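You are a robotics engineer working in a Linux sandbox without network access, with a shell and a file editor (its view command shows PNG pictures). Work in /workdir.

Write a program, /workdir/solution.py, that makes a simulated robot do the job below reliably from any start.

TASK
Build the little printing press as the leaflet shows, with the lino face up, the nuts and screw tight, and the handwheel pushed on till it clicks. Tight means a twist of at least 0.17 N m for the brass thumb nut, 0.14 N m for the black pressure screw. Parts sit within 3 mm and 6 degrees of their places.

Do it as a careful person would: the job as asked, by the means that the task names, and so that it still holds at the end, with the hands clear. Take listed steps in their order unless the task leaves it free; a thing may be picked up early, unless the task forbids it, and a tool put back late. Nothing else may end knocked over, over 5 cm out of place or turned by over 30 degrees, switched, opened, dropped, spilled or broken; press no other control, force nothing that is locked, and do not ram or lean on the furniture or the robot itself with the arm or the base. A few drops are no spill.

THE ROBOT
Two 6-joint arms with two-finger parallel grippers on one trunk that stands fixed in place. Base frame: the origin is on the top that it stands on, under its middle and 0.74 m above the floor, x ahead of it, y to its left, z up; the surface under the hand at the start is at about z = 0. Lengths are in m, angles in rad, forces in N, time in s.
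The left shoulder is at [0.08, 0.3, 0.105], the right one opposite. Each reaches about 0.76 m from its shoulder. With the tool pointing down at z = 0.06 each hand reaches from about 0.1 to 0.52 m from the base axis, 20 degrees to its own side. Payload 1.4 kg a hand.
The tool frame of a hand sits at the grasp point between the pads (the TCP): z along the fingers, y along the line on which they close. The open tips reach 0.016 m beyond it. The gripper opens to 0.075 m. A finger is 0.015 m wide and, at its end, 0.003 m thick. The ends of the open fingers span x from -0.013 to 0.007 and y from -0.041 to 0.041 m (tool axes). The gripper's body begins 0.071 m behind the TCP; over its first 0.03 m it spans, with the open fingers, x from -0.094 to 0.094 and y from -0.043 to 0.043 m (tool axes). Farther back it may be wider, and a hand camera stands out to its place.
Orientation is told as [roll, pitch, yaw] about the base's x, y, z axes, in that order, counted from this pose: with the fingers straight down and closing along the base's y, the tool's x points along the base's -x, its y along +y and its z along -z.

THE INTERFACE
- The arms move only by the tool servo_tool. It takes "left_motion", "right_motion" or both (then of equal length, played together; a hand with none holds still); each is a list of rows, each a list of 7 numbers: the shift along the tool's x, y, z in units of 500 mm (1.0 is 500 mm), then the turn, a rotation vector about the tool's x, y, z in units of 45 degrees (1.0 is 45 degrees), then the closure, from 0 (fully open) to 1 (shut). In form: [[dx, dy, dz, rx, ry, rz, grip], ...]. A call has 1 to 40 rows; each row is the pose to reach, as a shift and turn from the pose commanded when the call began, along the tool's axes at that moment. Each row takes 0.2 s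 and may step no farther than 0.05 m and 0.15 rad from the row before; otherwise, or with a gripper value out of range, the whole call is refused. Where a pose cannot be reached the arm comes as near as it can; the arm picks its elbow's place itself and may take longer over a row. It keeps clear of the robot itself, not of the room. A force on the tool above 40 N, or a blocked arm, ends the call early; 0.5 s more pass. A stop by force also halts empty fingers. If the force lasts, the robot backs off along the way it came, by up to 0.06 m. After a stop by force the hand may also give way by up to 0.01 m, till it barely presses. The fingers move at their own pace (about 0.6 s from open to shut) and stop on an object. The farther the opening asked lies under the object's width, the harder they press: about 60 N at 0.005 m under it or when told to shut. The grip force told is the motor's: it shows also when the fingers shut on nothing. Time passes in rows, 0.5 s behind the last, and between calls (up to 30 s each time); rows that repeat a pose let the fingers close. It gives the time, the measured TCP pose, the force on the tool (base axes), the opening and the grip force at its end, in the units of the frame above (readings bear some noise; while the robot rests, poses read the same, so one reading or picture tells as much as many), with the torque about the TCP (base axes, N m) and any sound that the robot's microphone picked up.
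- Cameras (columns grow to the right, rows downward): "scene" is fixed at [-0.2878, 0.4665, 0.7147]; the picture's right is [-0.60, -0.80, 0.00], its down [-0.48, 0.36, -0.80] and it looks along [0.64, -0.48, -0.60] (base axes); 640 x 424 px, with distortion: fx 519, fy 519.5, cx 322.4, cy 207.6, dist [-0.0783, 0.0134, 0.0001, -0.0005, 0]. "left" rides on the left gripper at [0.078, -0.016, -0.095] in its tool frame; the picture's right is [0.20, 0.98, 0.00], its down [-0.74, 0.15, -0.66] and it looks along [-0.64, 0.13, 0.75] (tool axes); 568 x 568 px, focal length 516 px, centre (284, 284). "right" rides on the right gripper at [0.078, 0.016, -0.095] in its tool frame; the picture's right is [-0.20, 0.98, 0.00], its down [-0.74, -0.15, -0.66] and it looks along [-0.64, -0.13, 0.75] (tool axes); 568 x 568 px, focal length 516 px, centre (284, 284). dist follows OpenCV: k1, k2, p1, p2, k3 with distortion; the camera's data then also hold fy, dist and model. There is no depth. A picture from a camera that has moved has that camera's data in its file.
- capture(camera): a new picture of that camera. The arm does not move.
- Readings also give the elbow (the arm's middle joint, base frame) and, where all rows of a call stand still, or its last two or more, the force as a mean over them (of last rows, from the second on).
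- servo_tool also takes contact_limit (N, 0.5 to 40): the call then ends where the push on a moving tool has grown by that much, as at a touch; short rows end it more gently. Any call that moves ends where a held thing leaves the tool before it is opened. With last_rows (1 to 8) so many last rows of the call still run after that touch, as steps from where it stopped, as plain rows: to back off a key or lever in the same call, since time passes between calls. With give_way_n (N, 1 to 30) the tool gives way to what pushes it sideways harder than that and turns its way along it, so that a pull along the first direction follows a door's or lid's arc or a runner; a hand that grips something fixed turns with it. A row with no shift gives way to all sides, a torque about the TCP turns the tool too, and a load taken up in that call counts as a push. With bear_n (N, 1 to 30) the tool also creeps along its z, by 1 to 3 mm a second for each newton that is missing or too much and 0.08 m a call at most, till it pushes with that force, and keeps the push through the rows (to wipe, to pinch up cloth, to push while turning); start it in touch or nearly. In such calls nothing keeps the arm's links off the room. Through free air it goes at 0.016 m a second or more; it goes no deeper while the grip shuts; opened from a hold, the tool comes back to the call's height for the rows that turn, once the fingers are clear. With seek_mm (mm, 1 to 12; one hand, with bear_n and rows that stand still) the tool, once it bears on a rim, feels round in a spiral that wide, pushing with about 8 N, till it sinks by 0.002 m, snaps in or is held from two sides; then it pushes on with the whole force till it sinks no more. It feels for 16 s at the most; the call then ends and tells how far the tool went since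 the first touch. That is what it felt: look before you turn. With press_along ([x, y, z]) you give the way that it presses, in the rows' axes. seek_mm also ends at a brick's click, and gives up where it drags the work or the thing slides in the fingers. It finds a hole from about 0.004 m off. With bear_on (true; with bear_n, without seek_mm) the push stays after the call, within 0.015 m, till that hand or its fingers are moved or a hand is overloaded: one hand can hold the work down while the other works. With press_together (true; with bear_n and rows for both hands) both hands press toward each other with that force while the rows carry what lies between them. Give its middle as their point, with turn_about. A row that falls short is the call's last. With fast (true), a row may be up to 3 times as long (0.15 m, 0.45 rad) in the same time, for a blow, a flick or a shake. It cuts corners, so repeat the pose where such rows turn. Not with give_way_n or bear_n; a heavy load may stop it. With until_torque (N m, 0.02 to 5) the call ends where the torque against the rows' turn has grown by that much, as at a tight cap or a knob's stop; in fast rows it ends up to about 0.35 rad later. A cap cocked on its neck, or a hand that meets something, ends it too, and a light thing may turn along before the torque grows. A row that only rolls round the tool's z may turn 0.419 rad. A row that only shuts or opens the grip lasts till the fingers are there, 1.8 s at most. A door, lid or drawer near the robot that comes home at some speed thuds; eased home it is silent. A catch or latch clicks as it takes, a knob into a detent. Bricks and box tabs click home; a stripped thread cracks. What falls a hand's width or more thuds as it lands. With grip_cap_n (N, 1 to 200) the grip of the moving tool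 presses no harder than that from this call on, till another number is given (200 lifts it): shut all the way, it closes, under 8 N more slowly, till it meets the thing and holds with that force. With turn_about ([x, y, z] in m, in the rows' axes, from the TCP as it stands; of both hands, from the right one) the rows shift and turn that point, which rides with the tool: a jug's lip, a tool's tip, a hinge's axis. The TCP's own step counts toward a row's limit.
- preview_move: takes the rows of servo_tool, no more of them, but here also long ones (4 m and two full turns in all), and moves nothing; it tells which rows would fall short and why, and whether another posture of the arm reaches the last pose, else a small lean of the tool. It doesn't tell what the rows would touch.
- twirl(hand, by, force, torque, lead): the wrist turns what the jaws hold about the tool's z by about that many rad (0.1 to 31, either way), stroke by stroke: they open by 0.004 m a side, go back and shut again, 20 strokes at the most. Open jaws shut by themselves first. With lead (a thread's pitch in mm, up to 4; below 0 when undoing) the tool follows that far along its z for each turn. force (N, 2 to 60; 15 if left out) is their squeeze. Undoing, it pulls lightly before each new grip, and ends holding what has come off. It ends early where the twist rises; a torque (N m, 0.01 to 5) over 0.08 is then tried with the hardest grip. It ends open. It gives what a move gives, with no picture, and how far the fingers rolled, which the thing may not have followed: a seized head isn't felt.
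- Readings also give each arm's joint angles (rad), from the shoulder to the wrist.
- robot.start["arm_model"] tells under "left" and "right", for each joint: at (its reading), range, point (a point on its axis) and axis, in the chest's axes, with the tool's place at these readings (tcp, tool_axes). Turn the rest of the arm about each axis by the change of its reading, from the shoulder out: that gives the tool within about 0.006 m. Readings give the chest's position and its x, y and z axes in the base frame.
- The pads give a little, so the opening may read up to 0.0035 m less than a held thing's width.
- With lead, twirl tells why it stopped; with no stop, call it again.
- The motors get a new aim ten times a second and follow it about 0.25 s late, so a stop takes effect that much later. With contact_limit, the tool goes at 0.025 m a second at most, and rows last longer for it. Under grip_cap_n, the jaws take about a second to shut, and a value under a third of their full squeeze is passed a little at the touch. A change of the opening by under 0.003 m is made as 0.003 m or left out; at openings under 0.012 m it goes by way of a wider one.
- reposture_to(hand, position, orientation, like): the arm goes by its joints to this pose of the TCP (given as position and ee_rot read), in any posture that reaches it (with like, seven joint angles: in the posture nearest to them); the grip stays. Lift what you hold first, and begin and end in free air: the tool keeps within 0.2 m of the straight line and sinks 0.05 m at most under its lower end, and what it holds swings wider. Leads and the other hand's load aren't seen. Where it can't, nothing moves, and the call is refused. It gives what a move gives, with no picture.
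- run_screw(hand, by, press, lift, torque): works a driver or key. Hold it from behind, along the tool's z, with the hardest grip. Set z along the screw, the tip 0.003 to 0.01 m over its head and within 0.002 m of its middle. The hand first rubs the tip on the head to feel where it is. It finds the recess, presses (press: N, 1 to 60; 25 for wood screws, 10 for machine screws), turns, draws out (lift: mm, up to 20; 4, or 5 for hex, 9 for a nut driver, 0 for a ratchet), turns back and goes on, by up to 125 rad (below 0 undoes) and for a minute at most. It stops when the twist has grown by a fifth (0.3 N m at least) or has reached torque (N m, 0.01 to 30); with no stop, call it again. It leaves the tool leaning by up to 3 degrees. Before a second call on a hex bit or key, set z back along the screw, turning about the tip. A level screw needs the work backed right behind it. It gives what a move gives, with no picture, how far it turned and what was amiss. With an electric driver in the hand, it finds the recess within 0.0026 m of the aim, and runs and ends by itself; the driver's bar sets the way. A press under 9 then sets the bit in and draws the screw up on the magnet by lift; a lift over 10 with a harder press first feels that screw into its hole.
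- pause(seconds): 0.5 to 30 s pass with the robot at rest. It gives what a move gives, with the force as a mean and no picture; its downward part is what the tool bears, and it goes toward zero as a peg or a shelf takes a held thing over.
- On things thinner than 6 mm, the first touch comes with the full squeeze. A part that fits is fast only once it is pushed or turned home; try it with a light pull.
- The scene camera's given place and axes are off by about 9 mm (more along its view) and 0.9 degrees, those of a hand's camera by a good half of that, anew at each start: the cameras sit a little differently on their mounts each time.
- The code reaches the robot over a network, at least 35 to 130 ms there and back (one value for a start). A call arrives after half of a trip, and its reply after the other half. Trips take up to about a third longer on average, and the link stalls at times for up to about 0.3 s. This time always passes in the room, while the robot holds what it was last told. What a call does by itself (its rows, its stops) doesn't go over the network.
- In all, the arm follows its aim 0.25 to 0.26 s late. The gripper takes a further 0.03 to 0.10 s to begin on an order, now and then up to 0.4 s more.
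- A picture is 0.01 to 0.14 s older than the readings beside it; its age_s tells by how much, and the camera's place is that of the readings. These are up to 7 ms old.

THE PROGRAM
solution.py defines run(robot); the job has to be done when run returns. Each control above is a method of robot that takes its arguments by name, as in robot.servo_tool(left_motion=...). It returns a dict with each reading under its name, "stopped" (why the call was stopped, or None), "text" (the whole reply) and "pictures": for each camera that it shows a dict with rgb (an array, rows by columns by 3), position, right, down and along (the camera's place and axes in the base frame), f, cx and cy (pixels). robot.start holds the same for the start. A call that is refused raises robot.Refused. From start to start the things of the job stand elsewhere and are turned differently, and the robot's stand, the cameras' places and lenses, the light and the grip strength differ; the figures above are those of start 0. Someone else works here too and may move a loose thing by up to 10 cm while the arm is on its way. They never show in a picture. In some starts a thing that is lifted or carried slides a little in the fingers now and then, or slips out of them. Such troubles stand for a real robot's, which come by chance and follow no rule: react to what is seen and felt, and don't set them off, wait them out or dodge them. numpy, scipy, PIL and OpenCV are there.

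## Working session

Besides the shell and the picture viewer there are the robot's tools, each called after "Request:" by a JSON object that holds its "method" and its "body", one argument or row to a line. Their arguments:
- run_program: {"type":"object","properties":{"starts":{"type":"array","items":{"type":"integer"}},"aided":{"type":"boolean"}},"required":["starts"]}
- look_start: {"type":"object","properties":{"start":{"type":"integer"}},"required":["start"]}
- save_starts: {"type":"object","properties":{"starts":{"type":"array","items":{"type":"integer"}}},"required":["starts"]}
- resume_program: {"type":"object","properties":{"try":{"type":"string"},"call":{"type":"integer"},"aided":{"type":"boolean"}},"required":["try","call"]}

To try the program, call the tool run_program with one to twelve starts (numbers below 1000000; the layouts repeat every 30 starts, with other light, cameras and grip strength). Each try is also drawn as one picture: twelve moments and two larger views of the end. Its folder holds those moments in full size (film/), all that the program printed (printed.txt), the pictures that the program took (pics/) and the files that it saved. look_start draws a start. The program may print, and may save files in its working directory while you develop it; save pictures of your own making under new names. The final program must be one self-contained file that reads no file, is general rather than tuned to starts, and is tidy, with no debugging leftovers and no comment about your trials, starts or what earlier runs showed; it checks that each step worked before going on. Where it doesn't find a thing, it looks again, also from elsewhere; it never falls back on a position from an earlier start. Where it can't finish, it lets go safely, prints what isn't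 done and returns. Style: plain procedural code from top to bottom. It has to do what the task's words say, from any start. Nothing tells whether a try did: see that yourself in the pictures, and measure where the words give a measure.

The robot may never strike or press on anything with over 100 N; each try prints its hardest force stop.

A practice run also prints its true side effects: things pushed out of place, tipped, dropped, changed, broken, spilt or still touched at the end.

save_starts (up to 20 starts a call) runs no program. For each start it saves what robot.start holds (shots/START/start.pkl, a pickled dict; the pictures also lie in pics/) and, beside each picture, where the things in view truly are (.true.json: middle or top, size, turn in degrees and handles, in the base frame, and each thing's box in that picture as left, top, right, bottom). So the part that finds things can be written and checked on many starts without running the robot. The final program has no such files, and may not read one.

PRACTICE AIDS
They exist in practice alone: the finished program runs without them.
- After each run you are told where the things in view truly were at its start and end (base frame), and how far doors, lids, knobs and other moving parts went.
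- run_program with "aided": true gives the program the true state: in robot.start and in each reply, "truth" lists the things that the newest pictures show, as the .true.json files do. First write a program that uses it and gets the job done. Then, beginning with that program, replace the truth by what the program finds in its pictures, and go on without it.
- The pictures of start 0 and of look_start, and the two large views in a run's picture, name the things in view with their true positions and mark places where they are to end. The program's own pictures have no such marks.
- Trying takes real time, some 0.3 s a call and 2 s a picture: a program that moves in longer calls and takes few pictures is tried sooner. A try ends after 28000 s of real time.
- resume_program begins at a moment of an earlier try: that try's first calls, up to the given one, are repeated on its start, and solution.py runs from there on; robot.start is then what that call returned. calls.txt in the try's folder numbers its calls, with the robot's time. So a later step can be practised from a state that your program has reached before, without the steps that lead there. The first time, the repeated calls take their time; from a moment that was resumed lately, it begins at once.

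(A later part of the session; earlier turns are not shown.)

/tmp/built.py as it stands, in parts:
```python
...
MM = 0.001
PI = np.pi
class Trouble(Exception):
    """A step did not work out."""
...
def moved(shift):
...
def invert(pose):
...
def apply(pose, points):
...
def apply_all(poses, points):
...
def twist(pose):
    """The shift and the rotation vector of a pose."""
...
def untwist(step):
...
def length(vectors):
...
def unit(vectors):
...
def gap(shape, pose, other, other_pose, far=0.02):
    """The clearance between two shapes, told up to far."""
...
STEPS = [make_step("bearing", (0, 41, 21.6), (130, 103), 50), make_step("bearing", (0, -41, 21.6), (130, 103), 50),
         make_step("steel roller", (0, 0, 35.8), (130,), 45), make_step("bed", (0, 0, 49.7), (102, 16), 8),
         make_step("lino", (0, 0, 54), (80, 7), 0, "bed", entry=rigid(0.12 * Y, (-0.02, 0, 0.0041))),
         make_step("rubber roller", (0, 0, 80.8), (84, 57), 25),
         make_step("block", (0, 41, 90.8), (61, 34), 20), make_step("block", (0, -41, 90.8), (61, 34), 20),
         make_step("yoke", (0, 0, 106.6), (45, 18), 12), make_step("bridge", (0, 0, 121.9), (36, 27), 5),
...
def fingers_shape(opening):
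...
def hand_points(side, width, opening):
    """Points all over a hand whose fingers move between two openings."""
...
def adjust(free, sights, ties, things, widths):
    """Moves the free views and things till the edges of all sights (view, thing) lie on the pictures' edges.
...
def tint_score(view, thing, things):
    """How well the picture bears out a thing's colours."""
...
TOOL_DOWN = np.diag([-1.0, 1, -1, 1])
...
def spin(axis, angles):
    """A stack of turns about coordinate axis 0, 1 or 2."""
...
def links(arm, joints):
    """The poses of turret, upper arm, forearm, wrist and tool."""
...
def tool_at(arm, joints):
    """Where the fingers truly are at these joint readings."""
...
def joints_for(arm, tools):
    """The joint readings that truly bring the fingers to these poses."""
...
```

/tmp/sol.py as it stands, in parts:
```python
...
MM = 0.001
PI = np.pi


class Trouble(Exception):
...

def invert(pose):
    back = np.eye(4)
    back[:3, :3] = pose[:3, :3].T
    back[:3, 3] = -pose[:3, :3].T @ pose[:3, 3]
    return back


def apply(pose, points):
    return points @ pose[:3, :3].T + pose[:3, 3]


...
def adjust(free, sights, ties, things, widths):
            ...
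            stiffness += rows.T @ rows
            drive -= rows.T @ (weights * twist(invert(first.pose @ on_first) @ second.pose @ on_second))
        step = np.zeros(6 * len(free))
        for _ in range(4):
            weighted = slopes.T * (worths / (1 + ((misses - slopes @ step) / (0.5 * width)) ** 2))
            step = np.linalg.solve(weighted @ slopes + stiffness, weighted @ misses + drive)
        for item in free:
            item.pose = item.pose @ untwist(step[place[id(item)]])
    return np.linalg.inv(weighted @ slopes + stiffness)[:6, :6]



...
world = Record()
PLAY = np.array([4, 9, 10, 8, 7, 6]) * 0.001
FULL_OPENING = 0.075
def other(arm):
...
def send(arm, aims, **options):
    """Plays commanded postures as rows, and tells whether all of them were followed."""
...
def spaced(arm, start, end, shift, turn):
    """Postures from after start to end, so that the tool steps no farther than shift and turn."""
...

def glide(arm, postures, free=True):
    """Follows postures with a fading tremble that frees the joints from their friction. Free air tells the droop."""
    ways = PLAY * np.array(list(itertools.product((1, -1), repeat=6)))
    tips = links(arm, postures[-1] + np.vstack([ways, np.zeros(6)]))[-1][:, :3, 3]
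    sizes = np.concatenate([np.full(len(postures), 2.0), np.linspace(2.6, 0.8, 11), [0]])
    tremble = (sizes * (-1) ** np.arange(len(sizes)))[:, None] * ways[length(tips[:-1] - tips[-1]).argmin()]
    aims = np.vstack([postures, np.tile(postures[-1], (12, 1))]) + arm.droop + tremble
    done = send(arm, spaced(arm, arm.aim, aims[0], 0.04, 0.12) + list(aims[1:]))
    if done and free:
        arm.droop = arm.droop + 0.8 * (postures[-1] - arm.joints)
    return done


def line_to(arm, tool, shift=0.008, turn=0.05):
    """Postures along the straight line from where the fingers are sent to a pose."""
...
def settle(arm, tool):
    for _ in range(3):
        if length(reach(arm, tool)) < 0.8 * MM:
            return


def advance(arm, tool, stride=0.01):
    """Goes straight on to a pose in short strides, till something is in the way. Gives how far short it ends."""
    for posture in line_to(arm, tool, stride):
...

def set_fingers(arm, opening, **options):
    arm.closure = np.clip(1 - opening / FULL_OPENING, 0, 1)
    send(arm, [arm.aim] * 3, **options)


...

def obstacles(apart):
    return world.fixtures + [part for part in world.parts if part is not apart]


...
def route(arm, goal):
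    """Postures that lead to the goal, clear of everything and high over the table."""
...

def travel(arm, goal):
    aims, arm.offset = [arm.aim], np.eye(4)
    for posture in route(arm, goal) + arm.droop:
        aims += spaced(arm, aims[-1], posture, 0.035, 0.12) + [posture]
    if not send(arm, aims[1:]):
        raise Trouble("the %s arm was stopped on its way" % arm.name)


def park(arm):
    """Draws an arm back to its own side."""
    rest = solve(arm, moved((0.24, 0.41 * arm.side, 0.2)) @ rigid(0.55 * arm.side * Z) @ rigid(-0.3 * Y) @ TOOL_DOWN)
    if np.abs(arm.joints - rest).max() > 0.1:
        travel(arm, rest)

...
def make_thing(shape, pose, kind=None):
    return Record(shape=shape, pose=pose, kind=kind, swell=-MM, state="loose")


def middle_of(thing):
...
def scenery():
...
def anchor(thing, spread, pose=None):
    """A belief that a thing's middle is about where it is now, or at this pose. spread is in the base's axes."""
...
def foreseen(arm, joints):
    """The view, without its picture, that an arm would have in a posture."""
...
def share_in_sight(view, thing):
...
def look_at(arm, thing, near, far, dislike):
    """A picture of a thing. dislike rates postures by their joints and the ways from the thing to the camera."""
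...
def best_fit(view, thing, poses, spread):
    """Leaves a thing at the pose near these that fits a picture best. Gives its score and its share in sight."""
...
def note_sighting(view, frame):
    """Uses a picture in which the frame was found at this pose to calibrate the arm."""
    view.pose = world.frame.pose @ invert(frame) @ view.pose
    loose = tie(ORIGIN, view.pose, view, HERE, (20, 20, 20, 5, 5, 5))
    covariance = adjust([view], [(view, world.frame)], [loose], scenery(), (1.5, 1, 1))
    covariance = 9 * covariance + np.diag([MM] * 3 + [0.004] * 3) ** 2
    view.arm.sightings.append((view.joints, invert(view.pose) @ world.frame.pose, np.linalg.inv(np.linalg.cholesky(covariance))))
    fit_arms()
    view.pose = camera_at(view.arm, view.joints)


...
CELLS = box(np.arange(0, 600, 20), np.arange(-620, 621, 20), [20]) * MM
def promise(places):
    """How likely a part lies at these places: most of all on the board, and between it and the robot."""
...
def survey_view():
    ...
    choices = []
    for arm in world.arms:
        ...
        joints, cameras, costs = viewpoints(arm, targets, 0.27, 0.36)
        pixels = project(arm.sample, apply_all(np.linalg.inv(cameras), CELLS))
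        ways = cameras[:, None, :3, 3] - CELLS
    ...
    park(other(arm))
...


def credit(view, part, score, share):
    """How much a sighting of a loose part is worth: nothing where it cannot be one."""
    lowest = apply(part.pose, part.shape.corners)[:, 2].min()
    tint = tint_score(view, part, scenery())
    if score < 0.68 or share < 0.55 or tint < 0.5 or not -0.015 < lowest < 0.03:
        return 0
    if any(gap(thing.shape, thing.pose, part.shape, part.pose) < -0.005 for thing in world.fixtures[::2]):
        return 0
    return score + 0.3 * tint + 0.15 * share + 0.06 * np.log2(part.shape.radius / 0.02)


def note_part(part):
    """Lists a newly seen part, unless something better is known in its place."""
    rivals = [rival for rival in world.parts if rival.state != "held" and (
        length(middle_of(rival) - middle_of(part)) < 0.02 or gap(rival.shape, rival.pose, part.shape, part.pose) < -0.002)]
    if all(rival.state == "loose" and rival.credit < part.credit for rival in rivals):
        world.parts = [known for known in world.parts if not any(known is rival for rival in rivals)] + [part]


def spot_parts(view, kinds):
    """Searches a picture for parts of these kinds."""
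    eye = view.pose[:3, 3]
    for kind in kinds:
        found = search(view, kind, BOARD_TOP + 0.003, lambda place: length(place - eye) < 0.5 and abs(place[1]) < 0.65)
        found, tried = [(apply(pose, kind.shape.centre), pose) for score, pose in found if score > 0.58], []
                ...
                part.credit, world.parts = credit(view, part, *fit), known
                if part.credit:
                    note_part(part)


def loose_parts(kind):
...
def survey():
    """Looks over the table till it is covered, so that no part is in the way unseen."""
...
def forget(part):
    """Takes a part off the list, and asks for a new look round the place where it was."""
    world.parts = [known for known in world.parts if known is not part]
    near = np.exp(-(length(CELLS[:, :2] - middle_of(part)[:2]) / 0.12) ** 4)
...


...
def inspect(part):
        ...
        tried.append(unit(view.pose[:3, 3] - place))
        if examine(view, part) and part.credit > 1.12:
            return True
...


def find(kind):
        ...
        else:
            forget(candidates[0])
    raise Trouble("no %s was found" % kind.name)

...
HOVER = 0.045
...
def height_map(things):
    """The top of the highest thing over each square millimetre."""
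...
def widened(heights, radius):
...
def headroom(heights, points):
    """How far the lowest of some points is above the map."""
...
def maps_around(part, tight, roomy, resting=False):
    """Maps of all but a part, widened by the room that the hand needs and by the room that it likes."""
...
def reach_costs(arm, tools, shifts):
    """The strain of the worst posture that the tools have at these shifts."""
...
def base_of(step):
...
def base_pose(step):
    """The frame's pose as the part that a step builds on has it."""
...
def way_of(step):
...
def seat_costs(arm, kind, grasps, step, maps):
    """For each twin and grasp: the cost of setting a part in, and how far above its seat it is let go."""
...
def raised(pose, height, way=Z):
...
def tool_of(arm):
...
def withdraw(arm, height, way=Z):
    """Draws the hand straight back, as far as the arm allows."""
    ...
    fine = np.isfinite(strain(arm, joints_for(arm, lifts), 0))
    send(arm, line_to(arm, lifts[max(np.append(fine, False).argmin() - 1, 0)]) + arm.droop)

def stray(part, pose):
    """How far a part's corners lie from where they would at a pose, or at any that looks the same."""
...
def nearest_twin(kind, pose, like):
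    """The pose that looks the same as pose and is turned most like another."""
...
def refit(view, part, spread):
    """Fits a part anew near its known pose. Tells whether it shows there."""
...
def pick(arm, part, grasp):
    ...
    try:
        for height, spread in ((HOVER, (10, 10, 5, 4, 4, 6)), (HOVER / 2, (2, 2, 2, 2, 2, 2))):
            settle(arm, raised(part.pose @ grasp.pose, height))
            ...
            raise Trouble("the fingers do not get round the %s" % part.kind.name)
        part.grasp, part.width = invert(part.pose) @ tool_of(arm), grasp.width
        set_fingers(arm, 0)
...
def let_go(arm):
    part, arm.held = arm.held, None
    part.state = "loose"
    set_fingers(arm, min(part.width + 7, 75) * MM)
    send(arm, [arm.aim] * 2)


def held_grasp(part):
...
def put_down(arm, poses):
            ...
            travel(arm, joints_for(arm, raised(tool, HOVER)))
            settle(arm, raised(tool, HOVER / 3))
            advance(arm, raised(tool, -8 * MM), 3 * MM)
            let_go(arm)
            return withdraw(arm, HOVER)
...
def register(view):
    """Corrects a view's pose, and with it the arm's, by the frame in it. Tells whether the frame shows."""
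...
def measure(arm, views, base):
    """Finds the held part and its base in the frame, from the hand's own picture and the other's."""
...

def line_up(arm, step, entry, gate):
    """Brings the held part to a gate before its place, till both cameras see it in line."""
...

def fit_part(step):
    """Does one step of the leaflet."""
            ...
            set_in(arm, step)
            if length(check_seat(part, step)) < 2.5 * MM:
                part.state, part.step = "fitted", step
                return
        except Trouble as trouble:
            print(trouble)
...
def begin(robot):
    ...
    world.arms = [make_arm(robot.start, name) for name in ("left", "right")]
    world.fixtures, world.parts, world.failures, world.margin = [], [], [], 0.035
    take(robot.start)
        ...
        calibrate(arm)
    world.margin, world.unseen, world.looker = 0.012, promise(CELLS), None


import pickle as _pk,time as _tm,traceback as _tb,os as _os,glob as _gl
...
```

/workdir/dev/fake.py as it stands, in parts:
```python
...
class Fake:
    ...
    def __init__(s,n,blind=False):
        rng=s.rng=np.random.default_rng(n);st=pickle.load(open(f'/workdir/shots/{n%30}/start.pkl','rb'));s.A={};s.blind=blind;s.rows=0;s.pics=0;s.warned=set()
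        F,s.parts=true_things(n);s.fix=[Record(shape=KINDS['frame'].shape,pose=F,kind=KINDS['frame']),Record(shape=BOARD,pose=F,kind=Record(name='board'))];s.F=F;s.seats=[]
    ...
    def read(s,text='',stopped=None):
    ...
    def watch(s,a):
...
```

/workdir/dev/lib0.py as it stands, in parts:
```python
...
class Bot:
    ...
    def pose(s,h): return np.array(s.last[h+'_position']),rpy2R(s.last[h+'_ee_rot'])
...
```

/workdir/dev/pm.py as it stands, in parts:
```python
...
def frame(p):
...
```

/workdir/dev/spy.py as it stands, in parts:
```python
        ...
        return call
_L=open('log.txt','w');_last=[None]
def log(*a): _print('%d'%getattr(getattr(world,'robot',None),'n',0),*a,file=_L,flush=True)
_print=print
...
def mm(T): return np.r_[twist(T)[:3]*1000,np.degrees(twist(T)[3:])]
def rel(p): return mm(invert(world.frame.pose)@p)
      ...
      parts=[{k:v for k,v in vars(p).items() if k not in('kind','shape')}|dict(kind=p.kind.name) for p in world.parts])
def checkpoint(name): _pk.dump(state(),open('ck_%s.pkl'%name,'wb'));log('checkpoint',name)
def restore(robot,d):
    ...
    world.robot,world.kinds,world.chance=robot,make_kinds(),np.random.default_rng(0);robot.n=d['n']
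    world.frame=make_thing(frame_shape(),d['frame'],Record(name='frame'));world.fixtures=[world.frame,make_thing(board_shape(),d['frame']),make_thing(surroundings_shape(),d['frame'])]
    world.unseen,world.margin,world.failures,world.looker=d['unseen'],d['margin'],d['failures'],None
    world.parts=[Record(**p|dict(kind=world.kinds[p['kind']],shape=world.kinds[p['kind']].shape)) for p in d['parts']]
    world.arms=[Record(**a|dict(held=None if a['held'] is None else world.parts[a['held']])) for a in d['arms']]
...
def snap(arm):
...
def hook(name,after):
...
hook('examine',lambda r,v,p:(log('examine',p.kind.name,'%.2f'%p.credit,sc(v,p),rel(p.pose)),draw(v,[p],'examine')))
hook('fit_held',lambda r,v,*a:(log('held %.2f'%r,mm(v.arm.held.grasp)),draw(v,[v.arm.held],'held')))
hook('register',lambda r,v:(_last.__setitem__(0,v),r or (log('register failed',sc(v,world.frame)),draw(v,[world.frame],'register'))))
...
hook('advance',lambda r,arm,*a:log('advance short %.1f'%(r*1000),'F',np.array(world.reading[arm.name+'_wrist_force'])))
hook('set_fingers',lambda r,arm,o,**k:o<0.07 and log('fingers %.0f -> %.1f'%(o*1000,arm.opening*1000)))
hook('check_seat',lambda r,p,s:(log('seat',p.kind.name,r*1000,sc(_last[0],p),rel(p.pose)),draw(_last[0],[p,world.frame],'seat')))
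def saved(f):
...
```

```bash
cd /workdir; cat > dev/ed.py <<'E'
def sub(f,a,b,every=False):
    f='/workdir/'+f;s=open(f).read();assert a in s,(f,a);open(f,'w').write(s.replace(a,b) if every else s.replace(a,b,1))
def cut(f,a,b,new=''):
    f='/workdir/'+f;s=open(f).read();i=s.index(a);j=s.index(b,i+1) if b else len(s);open(f,'w').write(s[:i]+new+s[j:])
A,B,C,CS,D,E,F,G,H,I,J,Z=['src/'+n+'.py' for n in 'a_geometry b_shapes c_vision c_with_search d_arms e_motion f_looking g_finding h_planning i_handling j_screwing z_run'.split()]
E
cd dev; python - <<'E'
from ed import *
cut(A,'def invert(pose):','def apply(pose')
sub(A,'PI = np.pi\n','PI = np.pi\ninvert = np.linalg.inv\n')
sub(G,'np.linalg.inv(cameras)','invert(cameras)')
sub(C,'return np.linalg.inv(weighted','return invert(weighted')
sub(F,'np.linalg.inv(np.linalg.cholesky','invert(np.linalg.cholesky')
sub(E,'PLAY = np.array([4, 9, 10, 8, 7, 6]) * 0.001','PLAY = np.array([5, 8, 10, 9, 7, 7]) * 0.001')
cut(E,'def glide(arm','def set_fingers','''def line_to(arm, tool, shift=0.01, turn=0.06):
    """Postures along the straight line from the fingers to a pose."""
    here = tool_at(arm, arm.joints)
    step = twist(invert(here) @ tool)
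    count = int(max(length(step[:3]) / shift, length(step[3:]) / turn)) + 1
    return postures_for(arm, [here @ untwist(step * (k + 1) / count) for k in range(count)])


def postures_for(arm, tools):
    postures = joints_for(arm, np.array(tools))
    if not np.isfinite(postures).all():
        raise Trouble("the %s arm is too short" % arm.name)
    return postures.clip(arm.limits[:, 0] + 0.025, arm.limits[:, 1] - 0.025)


def follow(arm, postures, **options):
    """Goes through postures, with each joint's command ahead by its play."""
    aims = postures + arm.droop + PLAY * np.tanh(np.diff(np.vstack([arm.joints, postures]), axis=0) / 0.002)
    return send(arm, spaced(arm, arm.aim, aims[0], 0.045, 0.14) + list(aims[1:]), **options)


def glide(arm, tool, free=True):
    """Goes straight to a pose with a fading tremble that frees the joints from their friction. Free air tells the droop.

    Gives the shift from that pose to where the fingers end."""
    postures = line_to(arm, tool, 0.01 if free else 0.003)
    ways = PLAY * np.array(list(itertools.product((1, -1), repeat=6)))
    tips = links(arm, postures[-1] + np.vstack([ways, np.zeros(6)]))[-1][:, :3, 3]
    sizes = np.concatenate([np.full(len(postures), 2.6), np.geomspace(3.2, 0.9, 14), [0]])
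    tremble = (sizes * (-1) ** np.arange(len(sizes)))[:, None] * ways[length(tips[:-1] - tips[-1]).argmin()]
    aims = np.vstack([postures, np.tile(postures[-1], (15, 1))]) + arm.droop + tremble
    if send(arm, spaced(arm, arm.aim, aims[0], 0.045, 0.14) + list(aims[1:])) and free:
        arm.droop = arm.droop + 0.9 * (postures[-1] - arm.joints)
    return tool_at(arm, arm.joints)[:3, 3] - tool[:3, 3]


def advance(arm, tool):
    """Goes straight on to a pose in short strides, till something is in the way. Gives how far short it ends."""
    way = unit(tool[:3, 3] - tool_at(arm, arm.joints)[:3, 3])
    postures = line_to(arm, tool, 0.006)
    for stride in np.array_split(postures, (len(postures) + 3) // 4):
        follow(arm, stride)
        if (tool_at(arm, stride[-1]) - tool_at(arm, arm.joints))[:3, 3] @ way > 5 * MM:
            break
    return (tool - tool_at(arm, arm.joints))[:3, 3] @ way


def relax(arm):
    """Stops pushing, and stays."""
    send(arm, spaced(arm, arm.aim, arm.joints + arm.droop, 0.02, 0.1))


''')
cut(E,'def travel(arm','def park','''def travel(arm, goal):
    postures, arm.offset = [arm.joints], np.eye(4)
    for posture in route(arm, goal):
        postures += spaced(arm, postures[-1], posture, 0.035, 0.11)
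    if not follow(arm, np.array(postures[1:])):
        raise Trouble("the %s arm was stopped on its way" % arm.name)
    arm.droop = arm.droop + 0.5 * (goal - arm.joints)


''')
# finding
cut(G,'def credit(','def spot_parts','''def credit(view, part, score, share):
    """How much a sighting of a loose part is worth: nothing where it cannot be one."""
    points = apply(part.pose, part.shape.hull_points)
    tint = tint_score(view, part, scenery())
    if score < 0.68 or share < 0.55 or tint < 0.5 or points[:, 2].min() < -0.012:
        return 0
    if any(gap(thing.shape, thing.pose, part.shape, part.pose) < -0.005 for thing in world.fixtures[::2]):
        return 0
    floating = max(0, headroom(world.ground, points) - 0.005)
    misses = sum(kind is part.kind and length(place - middle_of(part)) < 0.015 for kind, place in world.mistakes)
    return max(0, score + 0.3 * tint + 0.15 * share + 0.06 * np.log2(part.shape.radius / 0.02) - 20 * floating - 0.05 * misses)


def note_part(part):
    """Lists a newly seen part, unless something better is known in its place or enough of its kind are."""
    rivals = [rival for rival in world.parts if rival.state != "held" and (
        length(middle_of(rival) - middle_of(part)) < 0.015 or gap(rival.shape, rival.pose, part.shape, part.pose) < -0.004)]
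    if sum(known.kind is part.kind for known in without(world.parts, rivals)) == sum(step.name == part.kind.name for step in STEPS):
        rivals += loose_parts(part.kind)[-1:] or [world.frame]
    if all(rival.state == "loose" and rival.credit < part.credit for rival in rivals):
        world.parts = without(world.parts, rivals) + [part]


''')
sub(G,"world.parts = [known for known in world.parts if known is not part]","world.parts = without(world.parts, [part])")
sub(G,"if part.credit:\n","if part.credit > 1.1:\n")
sub(G,"part.credit > 1.12:","part.credit > 1.2:")
sub(G,"            forget(candidates[0])\n","            world.mistakes.append((kind, middle_of(candidates[0])))\n            forget(candidates[0])\n")
sub(E,"    return world.fixtures + [part for part in world.parts if part is not apart]\n","    return without(world.fixtures + world.parts, [apart])\n")
sub(E,"def obstacles(apart):","def without(things, others):\n    return [thing for thing in things if not any(thing is other for other in others)]\n\n\ndef obstacles(apart):")
sub(F,'swell=-MM, state="loose")','swell=-MM, state="loose" if kind and len(kind.grasps.poses) else "fixed")')
sub(Z,"world.failures, world.margin = [], [], [], 0.035","world.failures, world.mistakes, world.margin = [], [], [], [], 0.035")
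sub(Z,"promise(CELLS), None\n","promise(CELLS), None\n    world.ground = widened(height_map(world.fixtures[:2]), 5)\n")
# handling
sub(I,"    send(arm, line_to(arm, lifts[max(np.append(fine, False).argmin() - 1, 0)]) + arm.droop)","    follow(arm, line_to(arm, lifts[max(np.append(fine, False).argmin() - 1, 0)]))")
cut(I,"        for height, spread in ((HOVER","        part.grasp, part.width =",'''        for height, spread in ((HOVER / 2, (10, 10, 5, 4, 4, 6)), (0, (2, 2, 2, 2, 2, 2))):
            known = part.pose
            if not refit(snap(arm), part, spread) or stray(part, known) > 0.02:
                raise Trouble("the %s is not where it was seen" % part.kind.name)
            short = glide(arm, raised(part.pose @ grasp.pose, height), height > 0)[2]
        world.failures.append(part.pose @ grasp.pose)
        if short > 4 * MM:
            raise Trouble("the fingers do not get round the %s" % part.kind.name)
''')
sub(I,'''    part, arm.held = arm.held, None
    part.state = "loose"
    set_fingers(arm, min(part.width + 7, 75) * MM)
    send(arm, [arm.aim] * 2)
''','''    relax(arm)
    part, arm.held = arm.held, None
    part.state = "loose"
    set_fingers(arm, min(part.width + 7, 75) * MM)
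''')
sub(I,'''            settle(arm, raised(tool, HOVER / 3))
            advance(arm, raised(tool, -8 * MM), 3 * MM)
''','''            advance(arm, raised(tool, -10 * MM))
''')
cut(I,"def line_up(","def fit_part",'''def line_up(arm, step, entry, gate, tolerance):
    """Brings the held part to a gate before its place, till both cameras see it in line."""
    part, watcher = arm.held, other(arm)
    for attempt in range(6):
        glide(arm, raised(base_pose(step) @ entry, gate, way_of(step)) @ part.grasp)
        if shows(watcher, part):
            side = snap(watcher)
        else:
            side = watch(arm, line_to(arm, base_pose(step) @ entry @ part.grasp, 0.03))
        measure(arm, [snap(arm), side], base_of(step))
        misses = apply(part.pose, part.shape.cloud) - apply(base_pose(step) @ entry, part.shape.cloud)
        if length(np.cross(misses, way_of(step))).max() < tolerance * (1 + 0.2 * attempt):
            return
    raise Trouble("the %s cannot be lined up" % part.kind.name)


def set_in(arm, step):
    """Carries the held part to its place, sets it in and lets go."""
    part, way = arm.held, way_of(step)
    costs, stops = seat_costs(arm, part.kind, held_grasp(part), step, maps_around(part, 1, 4))
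    if not np.isfinite(costs.min()):
        raise Trouble("the %s does not sit well in the fingers" % part.kind.name)
    entry, stop = step.entry @ part.kind.twins[costs.argmin()], stops.ravel()[costs.argmin()]

    def tool_out(height):
        return raised(base_pose(step) @ entry, height, way) @ part.grasp

    park(other(arm))
    travel(arm, joints_for(arm, tool_out(step.gates[0] + 0.005)))
    try:
        line_up(arm, step, entry, step.gates[0], 3 * MM)
        for attempt in range(6):
            line_up(arm, step, entry, step.gates[-1], MM)
            aside = moved(np.cross(world.chance.normal(size=3), way) * 0.25 * MM * attempt)
            if step.threaded:
                return screw_down(arm, step, tool_out(0))
            if glide(arm, aside @ tool_out(max(step.gates[-1] - 0.012, stop - MM)), False) @ way < 2.5 * MM:
                if step.gates[-1] - 0.012 < stop or advance(arm, tool_out(stop - MM)) < 5 * MM:
                    return let_go(arm)
        world.failures.append(tool_out(0))
        raise Trouble("the %s does not go in" % part.kind.name)
    finally:
        withdraw(arm, (tool_out(step.gates[0] + 0.005) - tool_of(arm))[:3, 3] @ way, way)


def shows(arm, thing):
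    view = foreseen(arm, arm.joints)
    return length(view.pose[:3, 3] - middle_of(thing)) < 0.32 and share_in_sight(view, thing) > 0.35


def check_seat(part, step):
    """Looks at a part that was set in. Gives the shift from its place to where it is."""
    seat, tried = base_pose(step) @ step.seat, [np.zeros(3)]
    last = nearest_twin(part.kind, part.pose, seat)
    part.pose = base_pose(step) @ step.entry
    for attempt, arm in enumerate(sorted(world.arms, key=lambda arm: (not shows(arm, part), -arm.opening)) * 2):
        part.pose = base_pose(step) @ step.entry
        if attempt == 0 and shows(arm, part):
            view = snap(arm)
        else:
            park(other(arm))
            set_fingers(arm, FULL_OPENING)
            view = look_at(arm, part, 0.19 + part.shape.radius / 2, 0.28, lambda joints, ways: 2 * (ways @ np.array(tried).T).max(1))
        tried.append(unit(view.pose[:3, 3] - middle_of(part)))
        if register(view):
            score, share = best_fit(view, part, [seat, last], (2, 2, 4, 2, 2, 2))
            if score > 0.7 and share > 0.25:
                adjust([part], [(view, part)], [anchor(part, (1, 1, 1, 2, 2, 2), nearest_twin(part.kind, seat, part.pose))], scenery(), (1.5, 1, 1))
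                part.pose = nearest_twin(part.kind, part.pose, seat)
                return middle_of(part) - apply(seat, part.shape.centre)
    forget(part)
    raise Trouble("the %s is not seen in its place" % part.kind.name)


def poking_pose(part, point, way, distance):
    """An arm and a pose in which its shut fingertips touch a point of a part, with room to push on."""
    before, after = (widened(height_map(obstacles(apart)), 1) for apart in (None, part))
    tips = fingers_shape(0).corners[fingers_shape(0).corners[:, 2] > 0.015]
    yaw, pitch, roll = world.chance.uniform(-1, 1, (3, 4000)) * [[PI], [1.2], [0.6]]
    tools = spin(2, yaw) @ spin(1, pitch) @ spin(0, roll) @ TOOL_DOWN
    ends = apply_all(tools, tips - tips.mean(0))
    tools[:, :3, 3] = point - tools[:, :3, :3] @ tips.mean(0) - way * (ends @ way).max(1)[:, None]
    costs = np.array([reach_costs(arm, tools, [HOVER * Z - 0.006 * way, distance * way]) for arm in world.arms]) - tools[:, :3, 2] @ way
    for a, k in zip(*np.unravel_index(np.argsort(costs, axis=None)[:np.isfinite(costs).sum()], costs.shape)):
        points = apply(tools[k], hand_points(world.arms[a].side, 0, 0))
        if min(headroom(before, points - 0.006 * way), headroom(after, points + distance * way)) > 1.5 * MM:
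            return world.arms[a], tools[k]
    raise Trouble("the fingertips do not get at the %s" % part.kind.name)


def push_home(part, step, shift):
    """Pushes a part that stands off its place along one axis."""
    seat = base_pose(step) @ step.seat
    local = shift @ seat[:3, :3]
    back = np.sign(local) * (np.abs(local) == np.abs(local).max())
    way = -seat[:3, :3] @ back
    face = part.shape.centre + back * (part.shape.high - part.shape.centre)
    distance = (apply(seat, face) - apply(part.pose, face)) @ way
    point = apply(part.pose, face) + (apply(seat, face) - apply(part.pose, face) - distance * way) / 3
    arm, tool = poking_pose(part, point, way, distance)
    park(other(arm))
    set_fingers(arm, 0)
    travel(arm, joints_for(arm, raised(tool, HOVER * Z - 0.006 * way, 1)))
    for height in (HOVER / 3, 0):
        register(snap(arm))
        glide(arm, raised(tool, height * Z - 0.006 * way, 1))
    register(snap(arm))
    glide(arm, raised(tool, distance + 0.3 * MM, way), False)
    withdraw(arm, 0.012, -way)
    withdraw(arm, HOVER + 0.03)
    part.pose = moved(distance * way) @ part.pose


''')
sub(I,'''            if length(check_seat(part, step)) < 2.5 * MM:
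                part.state, part.step = "fitted", step
                return
''','''            for _ in range(3):
                shift = check_seat(part, step)
                if stray(part, base_pose(step) @ step.seat) < 2.5 * MM:
                    part.state, part.step = "fitted", step
                    return
                push_home(part, step, shift)
''')
sub('dev/spy.py',"def log(*a): _print('%d'%getattr(getattr(world,'robot',None),'n',0),","def log(*a): _print('%d'%getattr(getattr(world,'robot',None),'n',0),")
sub('dev/spy.py',"log('checkpoint',name)","log('checkpoint',name,'sim %.0f real %.0f'%(world.robot.t,_tm.time()-_T0))")
sub('dev/spy.py',"_L=open(","_T0=_tm.time();_L=open(")
sub('dev/spy.py',"Record(name='frame'))","None)")
sub('dev/spy.py',"d['failures'],None\n","d['failures'],None;world.mistakes=[];world.ground=widened(height_map(world.fixtures[:2]),5)\n")
sub('dev/spy.py',"hook('set_fingers'","hook('glide',lambda r,arm,tool,free=True:log('  glide' if free else '  press',r*1000,*([] if free else ['F',np.array(world.reading[arm.name+'_wrist_force'])])))\nhook('poking_pose',lambda r,p,*a:log('poke',r[0].name,a[-1]*1000,rel(r[1])[:3],r[1][:3,2]))\nhook('set_fingers'")
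sub('dev/spy.py',"lambda r,v,*a:(log('held %.2f'%r,mm(v.arm.held.grasp)),draw","lambda r,v,*a:(_last[0] is not None and abs(_last[0].n-v.n)<2 or log('held %.2f'%r,mm(v.arm.held.grasp)),draw")
E
cat > x3.py <<'E'
def explore(robot):
    begin(robot);checkpoint('cal');survey();checkpoint('survey')
    for p in world.parts: log(p.kind.name,'%.2f'%p.credit,(middle_of(p)-world.frame.pose[:3,3])*1000)
    for k,step in enumerate(STEPS[:10]):
        fit_part(step);checkpoint('s%d'%k)
run=saved(explore)
E
cd /tmp/w; export OMP_NUM_THREADS=1 OPENBLAS_NUM_THREADS=1; timeout 570 python /workdir/dev/fake.py 24 spy.py x3.py; grep -v "glide\|refit\|measure\|fingers\|held\|press" log.txt | cut -c1-160 | head -70
```

```text
== start 24
  !! right hand hits frame by 4.6
  !! right hand hits steel roller by 2.3
  !! left bed hits frame by 2.2
  !! left lino hits bed by 3.1
  (put lino down, drop 57)
Traceback (most recent call last):
  File "/tmp/sol.py", line 1953, in run
    try: f(spy)
         ~^^^^^
  File "/tmp/sol.py", line 1964, in explore
    fit_part(step);checkpoint('s%d'%k)
    ~~~~~~~~^^^^^^
  File "/tmp/sol.py", line 1873, in fit_part
    raise Trouble("the %s could not be fitted" % step.name)
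sol.Trouble: the lino could not be fitted

real 464 s cpu 464 s calls 1091
rows 10055 pictures 412
32 checkpoint cal sim 0 real 12
62 checkpoint survey sim 0 real 33
62 yoke 1.51 [ 21.  164.6  14. ]
62 screw 1.36 [-70.1 166.3   9.4]
62 bearing 1.29 [-103.8   90.7   18.6]
62 block 1.23 [137.1 206.5  -0.4]
62 bed 1.49 [ 10.  300.8  14.8]
62 lino 1.47 [-121.6  324.6    5.7]
62 bridge 1.45 [  93.9 -174.    10.1]
62 rubber roller 1.48 [ -31.1 -193.4   18.8]
62 nut 1.36 [   8.2 -351.5    7.9]
62 bearing 1.35 [-165.2   11.9   17.2]
62 steel roller 1.41 [-119.  -206.5   18.4]
62 handwheel 1.33 [ -53.5 -312.5   27.6]
62 nut 1.33 [  77.4 -372.1   14.1]
64 examine bearing 1.40 0.96/1.00/0.92 [-165.8   11.1   -0.3   -0.1    0.1  140.8]
64 plan bearing right cost 3.4 w 18 [ -2.2   0.   29.5   0.  130.   -0. ] 0
89 advance short -5.9 F [0. 0. 0.]
96 seat bearing [0.  0.7 0.4] 0.93/0.93/0.98 [ 0.  41.7 22.  -0.1 -0.  -0.1]
96 checkpoint s0 sim 0 real 39
98 examine bearing 1.37 0.93/1.00/0.91 [-104.2   89.7   -0.6    0.     0.3  115.1]
98 plan bearing right cost 2.5 w 18 [ -5.4  -0.   36.3  -0.  150.   -0. ] 0
125 advance short -1.4 F [0. 0. 0.]
132 seat bearing [ 0.  -0.  -0.1] 0.96/0.92/0.95 [  0.1 -40.9  21.5   0.4  -0.1   0. ]
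132 checkpoint s1 sim 0 real 44
135 examine steel roller 1.35 0.80/1.00/1.00 [-120.2 -192.6   20.    -0.1    8.3   -0. ]
135 plan steel roller right cost 2.2 w 10 [  -0.6  -68.7    2.1 -119.1 -124.7  -37.5] 0
159 advance short 1.4 F [0. 0. 0.]
163 seat steel roller [-0.   0.   0.4] 0.90/0.63/0.84 [-0.1  0.  36.3  0.2  0.   0.2]
163 checkpoint s2 sim 0 real 50
166 examine bed 1.49 0.92/1.00/1.00 [  9.9 300.8  10.   -0.1   0.   -0. ]
166 plan bed left cost 2.8 w 58 [-65.4   0.   14.3   0.  150.   -0. ] 0
188 advance short 1.5 F [0. 0. 0.]
192 seat bed [ 0.1 -0.2  0.1] 0.80/0.63/0.98 [ 0.1 -0.2 49.8  0.1  0.  -0. ]
192 checkpoint s3 sim 0 real 54
196 examine lino 1.46 1.00/1.00/0.88 [-123.6  325.5    0.2    0.1    0.   112.1]
196 plan lino left cost 2.0 w 44 [ 28.5   0.   17.  163.1  -0.  -76.1] 0
226 seat lino [-2.   1.8 -4.1] 0.84/0.56/0.47 [-2.4  1.8 50.   0.   1.8 -1.1]
226 PRINT the fingertips do not get at the lino
229 examine lino 0.00 0.46/0.79/0.49 [-2.4  1.8 50.   0.   1.8 -1.1]
231 examine lino 1.08 0.79/0.61/0.51 [-5.6 -4.7 45.3 -0.7  7.7 91.3]
291 examine lino 1.17 0.80/1.00/0.59 [ 21.8 306.7  25.6 176.6  -1.   -2.6]
294 examine lino 1.14 0.78/0.92/0.58 [ 28.4 301.3  16.5 167.6  -7.8   6.1]
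299 examine lino 1.13 0.74/1.00/0.62 [-20.1 305.3  26.  177.5   0.9   5.3]
302 examine lino 1.23 0.86/1.00/0.56 [ -13.1  296.7   14.8 -173.5    0.8   -1.4]
302 PRINT there is no way to take the lino to its place
304 examine lino 1.24 0.86/1.00/0.59 [ -13.   295.2   18.4 -173.8    0.4   -0.8]
304 PRINT there is no way to take the lino to its place
306 examine lino 1.20 0.83/1.00/0.58 [ -14.5  295.5   17.5 -173.6   -0.    -0.3]
309 examine lino 1.19 0.81/0.99/0.60 [ -14.1  300.    16.5 -167.8   -3.6   -3. ]
314 examine lino 1.11 0.78/1.00/0.60 [  21.4  297.5   25.3 -176.1   -0.1    0.4]
316 examine lino 1.17 0.87/0.76/0.60 [ 32.8 303.5  13.2 173.1  -3.7  -6.3]
321 examine lino 1.09 0.76/1.00/0.59 [ -18.2  294.6   26.9 -176.4    0.6   -2.8]
324 examine lino 1.16 0.83/1.00/0.60 [ -12.9  306.3   17.4 -179.6   -0.    -0.1]
352 examine lino 0.99 0.72/1.00/0.58 [ -15.7  295.    19.2 -174.    -0.    -0. ]
355 examine lino 1.12 0.84/0.99/0.61 [ -13.7  299.1   15.4 -168.5   -1.7   -1.7]
368 examine lino 0.90 0.68/1.00/0.58 [ -15.6  295.7   17.6 -174.1   -0.1    0.2]
371 examine lino 1.03 0.82/0.79/0.62 [-13.2 303.   12.4 173.3   0.3   0.6]
375 examine lino 0.92 0.74/1.00/0.61 [-16.2 306.7  21.1 174.7   0.2   0.7]
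378 examine lino 1.00 0.83/0.95/0.59 [-18.6 302.   12.  120.  121.5 -14.4]
403 examine lino 1.18 0.84/1.00/0.61 [  19.   296.6   27.6 -179.    -0.2    0.4]
405 examine lino 1.12 0.85/1.00/0.59 [ 34.5 306.1  22.6 175.8  -0.4  -1.8]
410 examine lino 0.85 0.71/1.00/0.65 [-20.4 306.   25.1 176.8   0.8   3.4]
413 examine lino 0.97 0.84/1.00/0.60 [ -13.   296.7   14.5 -173.7    1.5   -2.5]
417 examine lino 1.23 0.85/1.00/0.61 [ 16.5 303.9  27.  178.1  -0.2  -2.7]
417 PRINT there is no way to take the lino to its place
419 examine lino 1.17 0.84/1.00/0.59 [ 18.8 305.2  26.3 177.7  -0.   -0.1]
421 examine lino 1.04 0.83/0.88/0.61 [ 27.8 293.3  19.9   1.  179.2  -2.7]
425 examine lino 1.04 0.76/1.00/0.60 [  22.1  296.    23.3 -177.    -0.2    0.5]
427 examine lino 0.98 0.80/1.00/0.60 [  34.6  301.5   19.4 -168.4    3.1    4.4]
```

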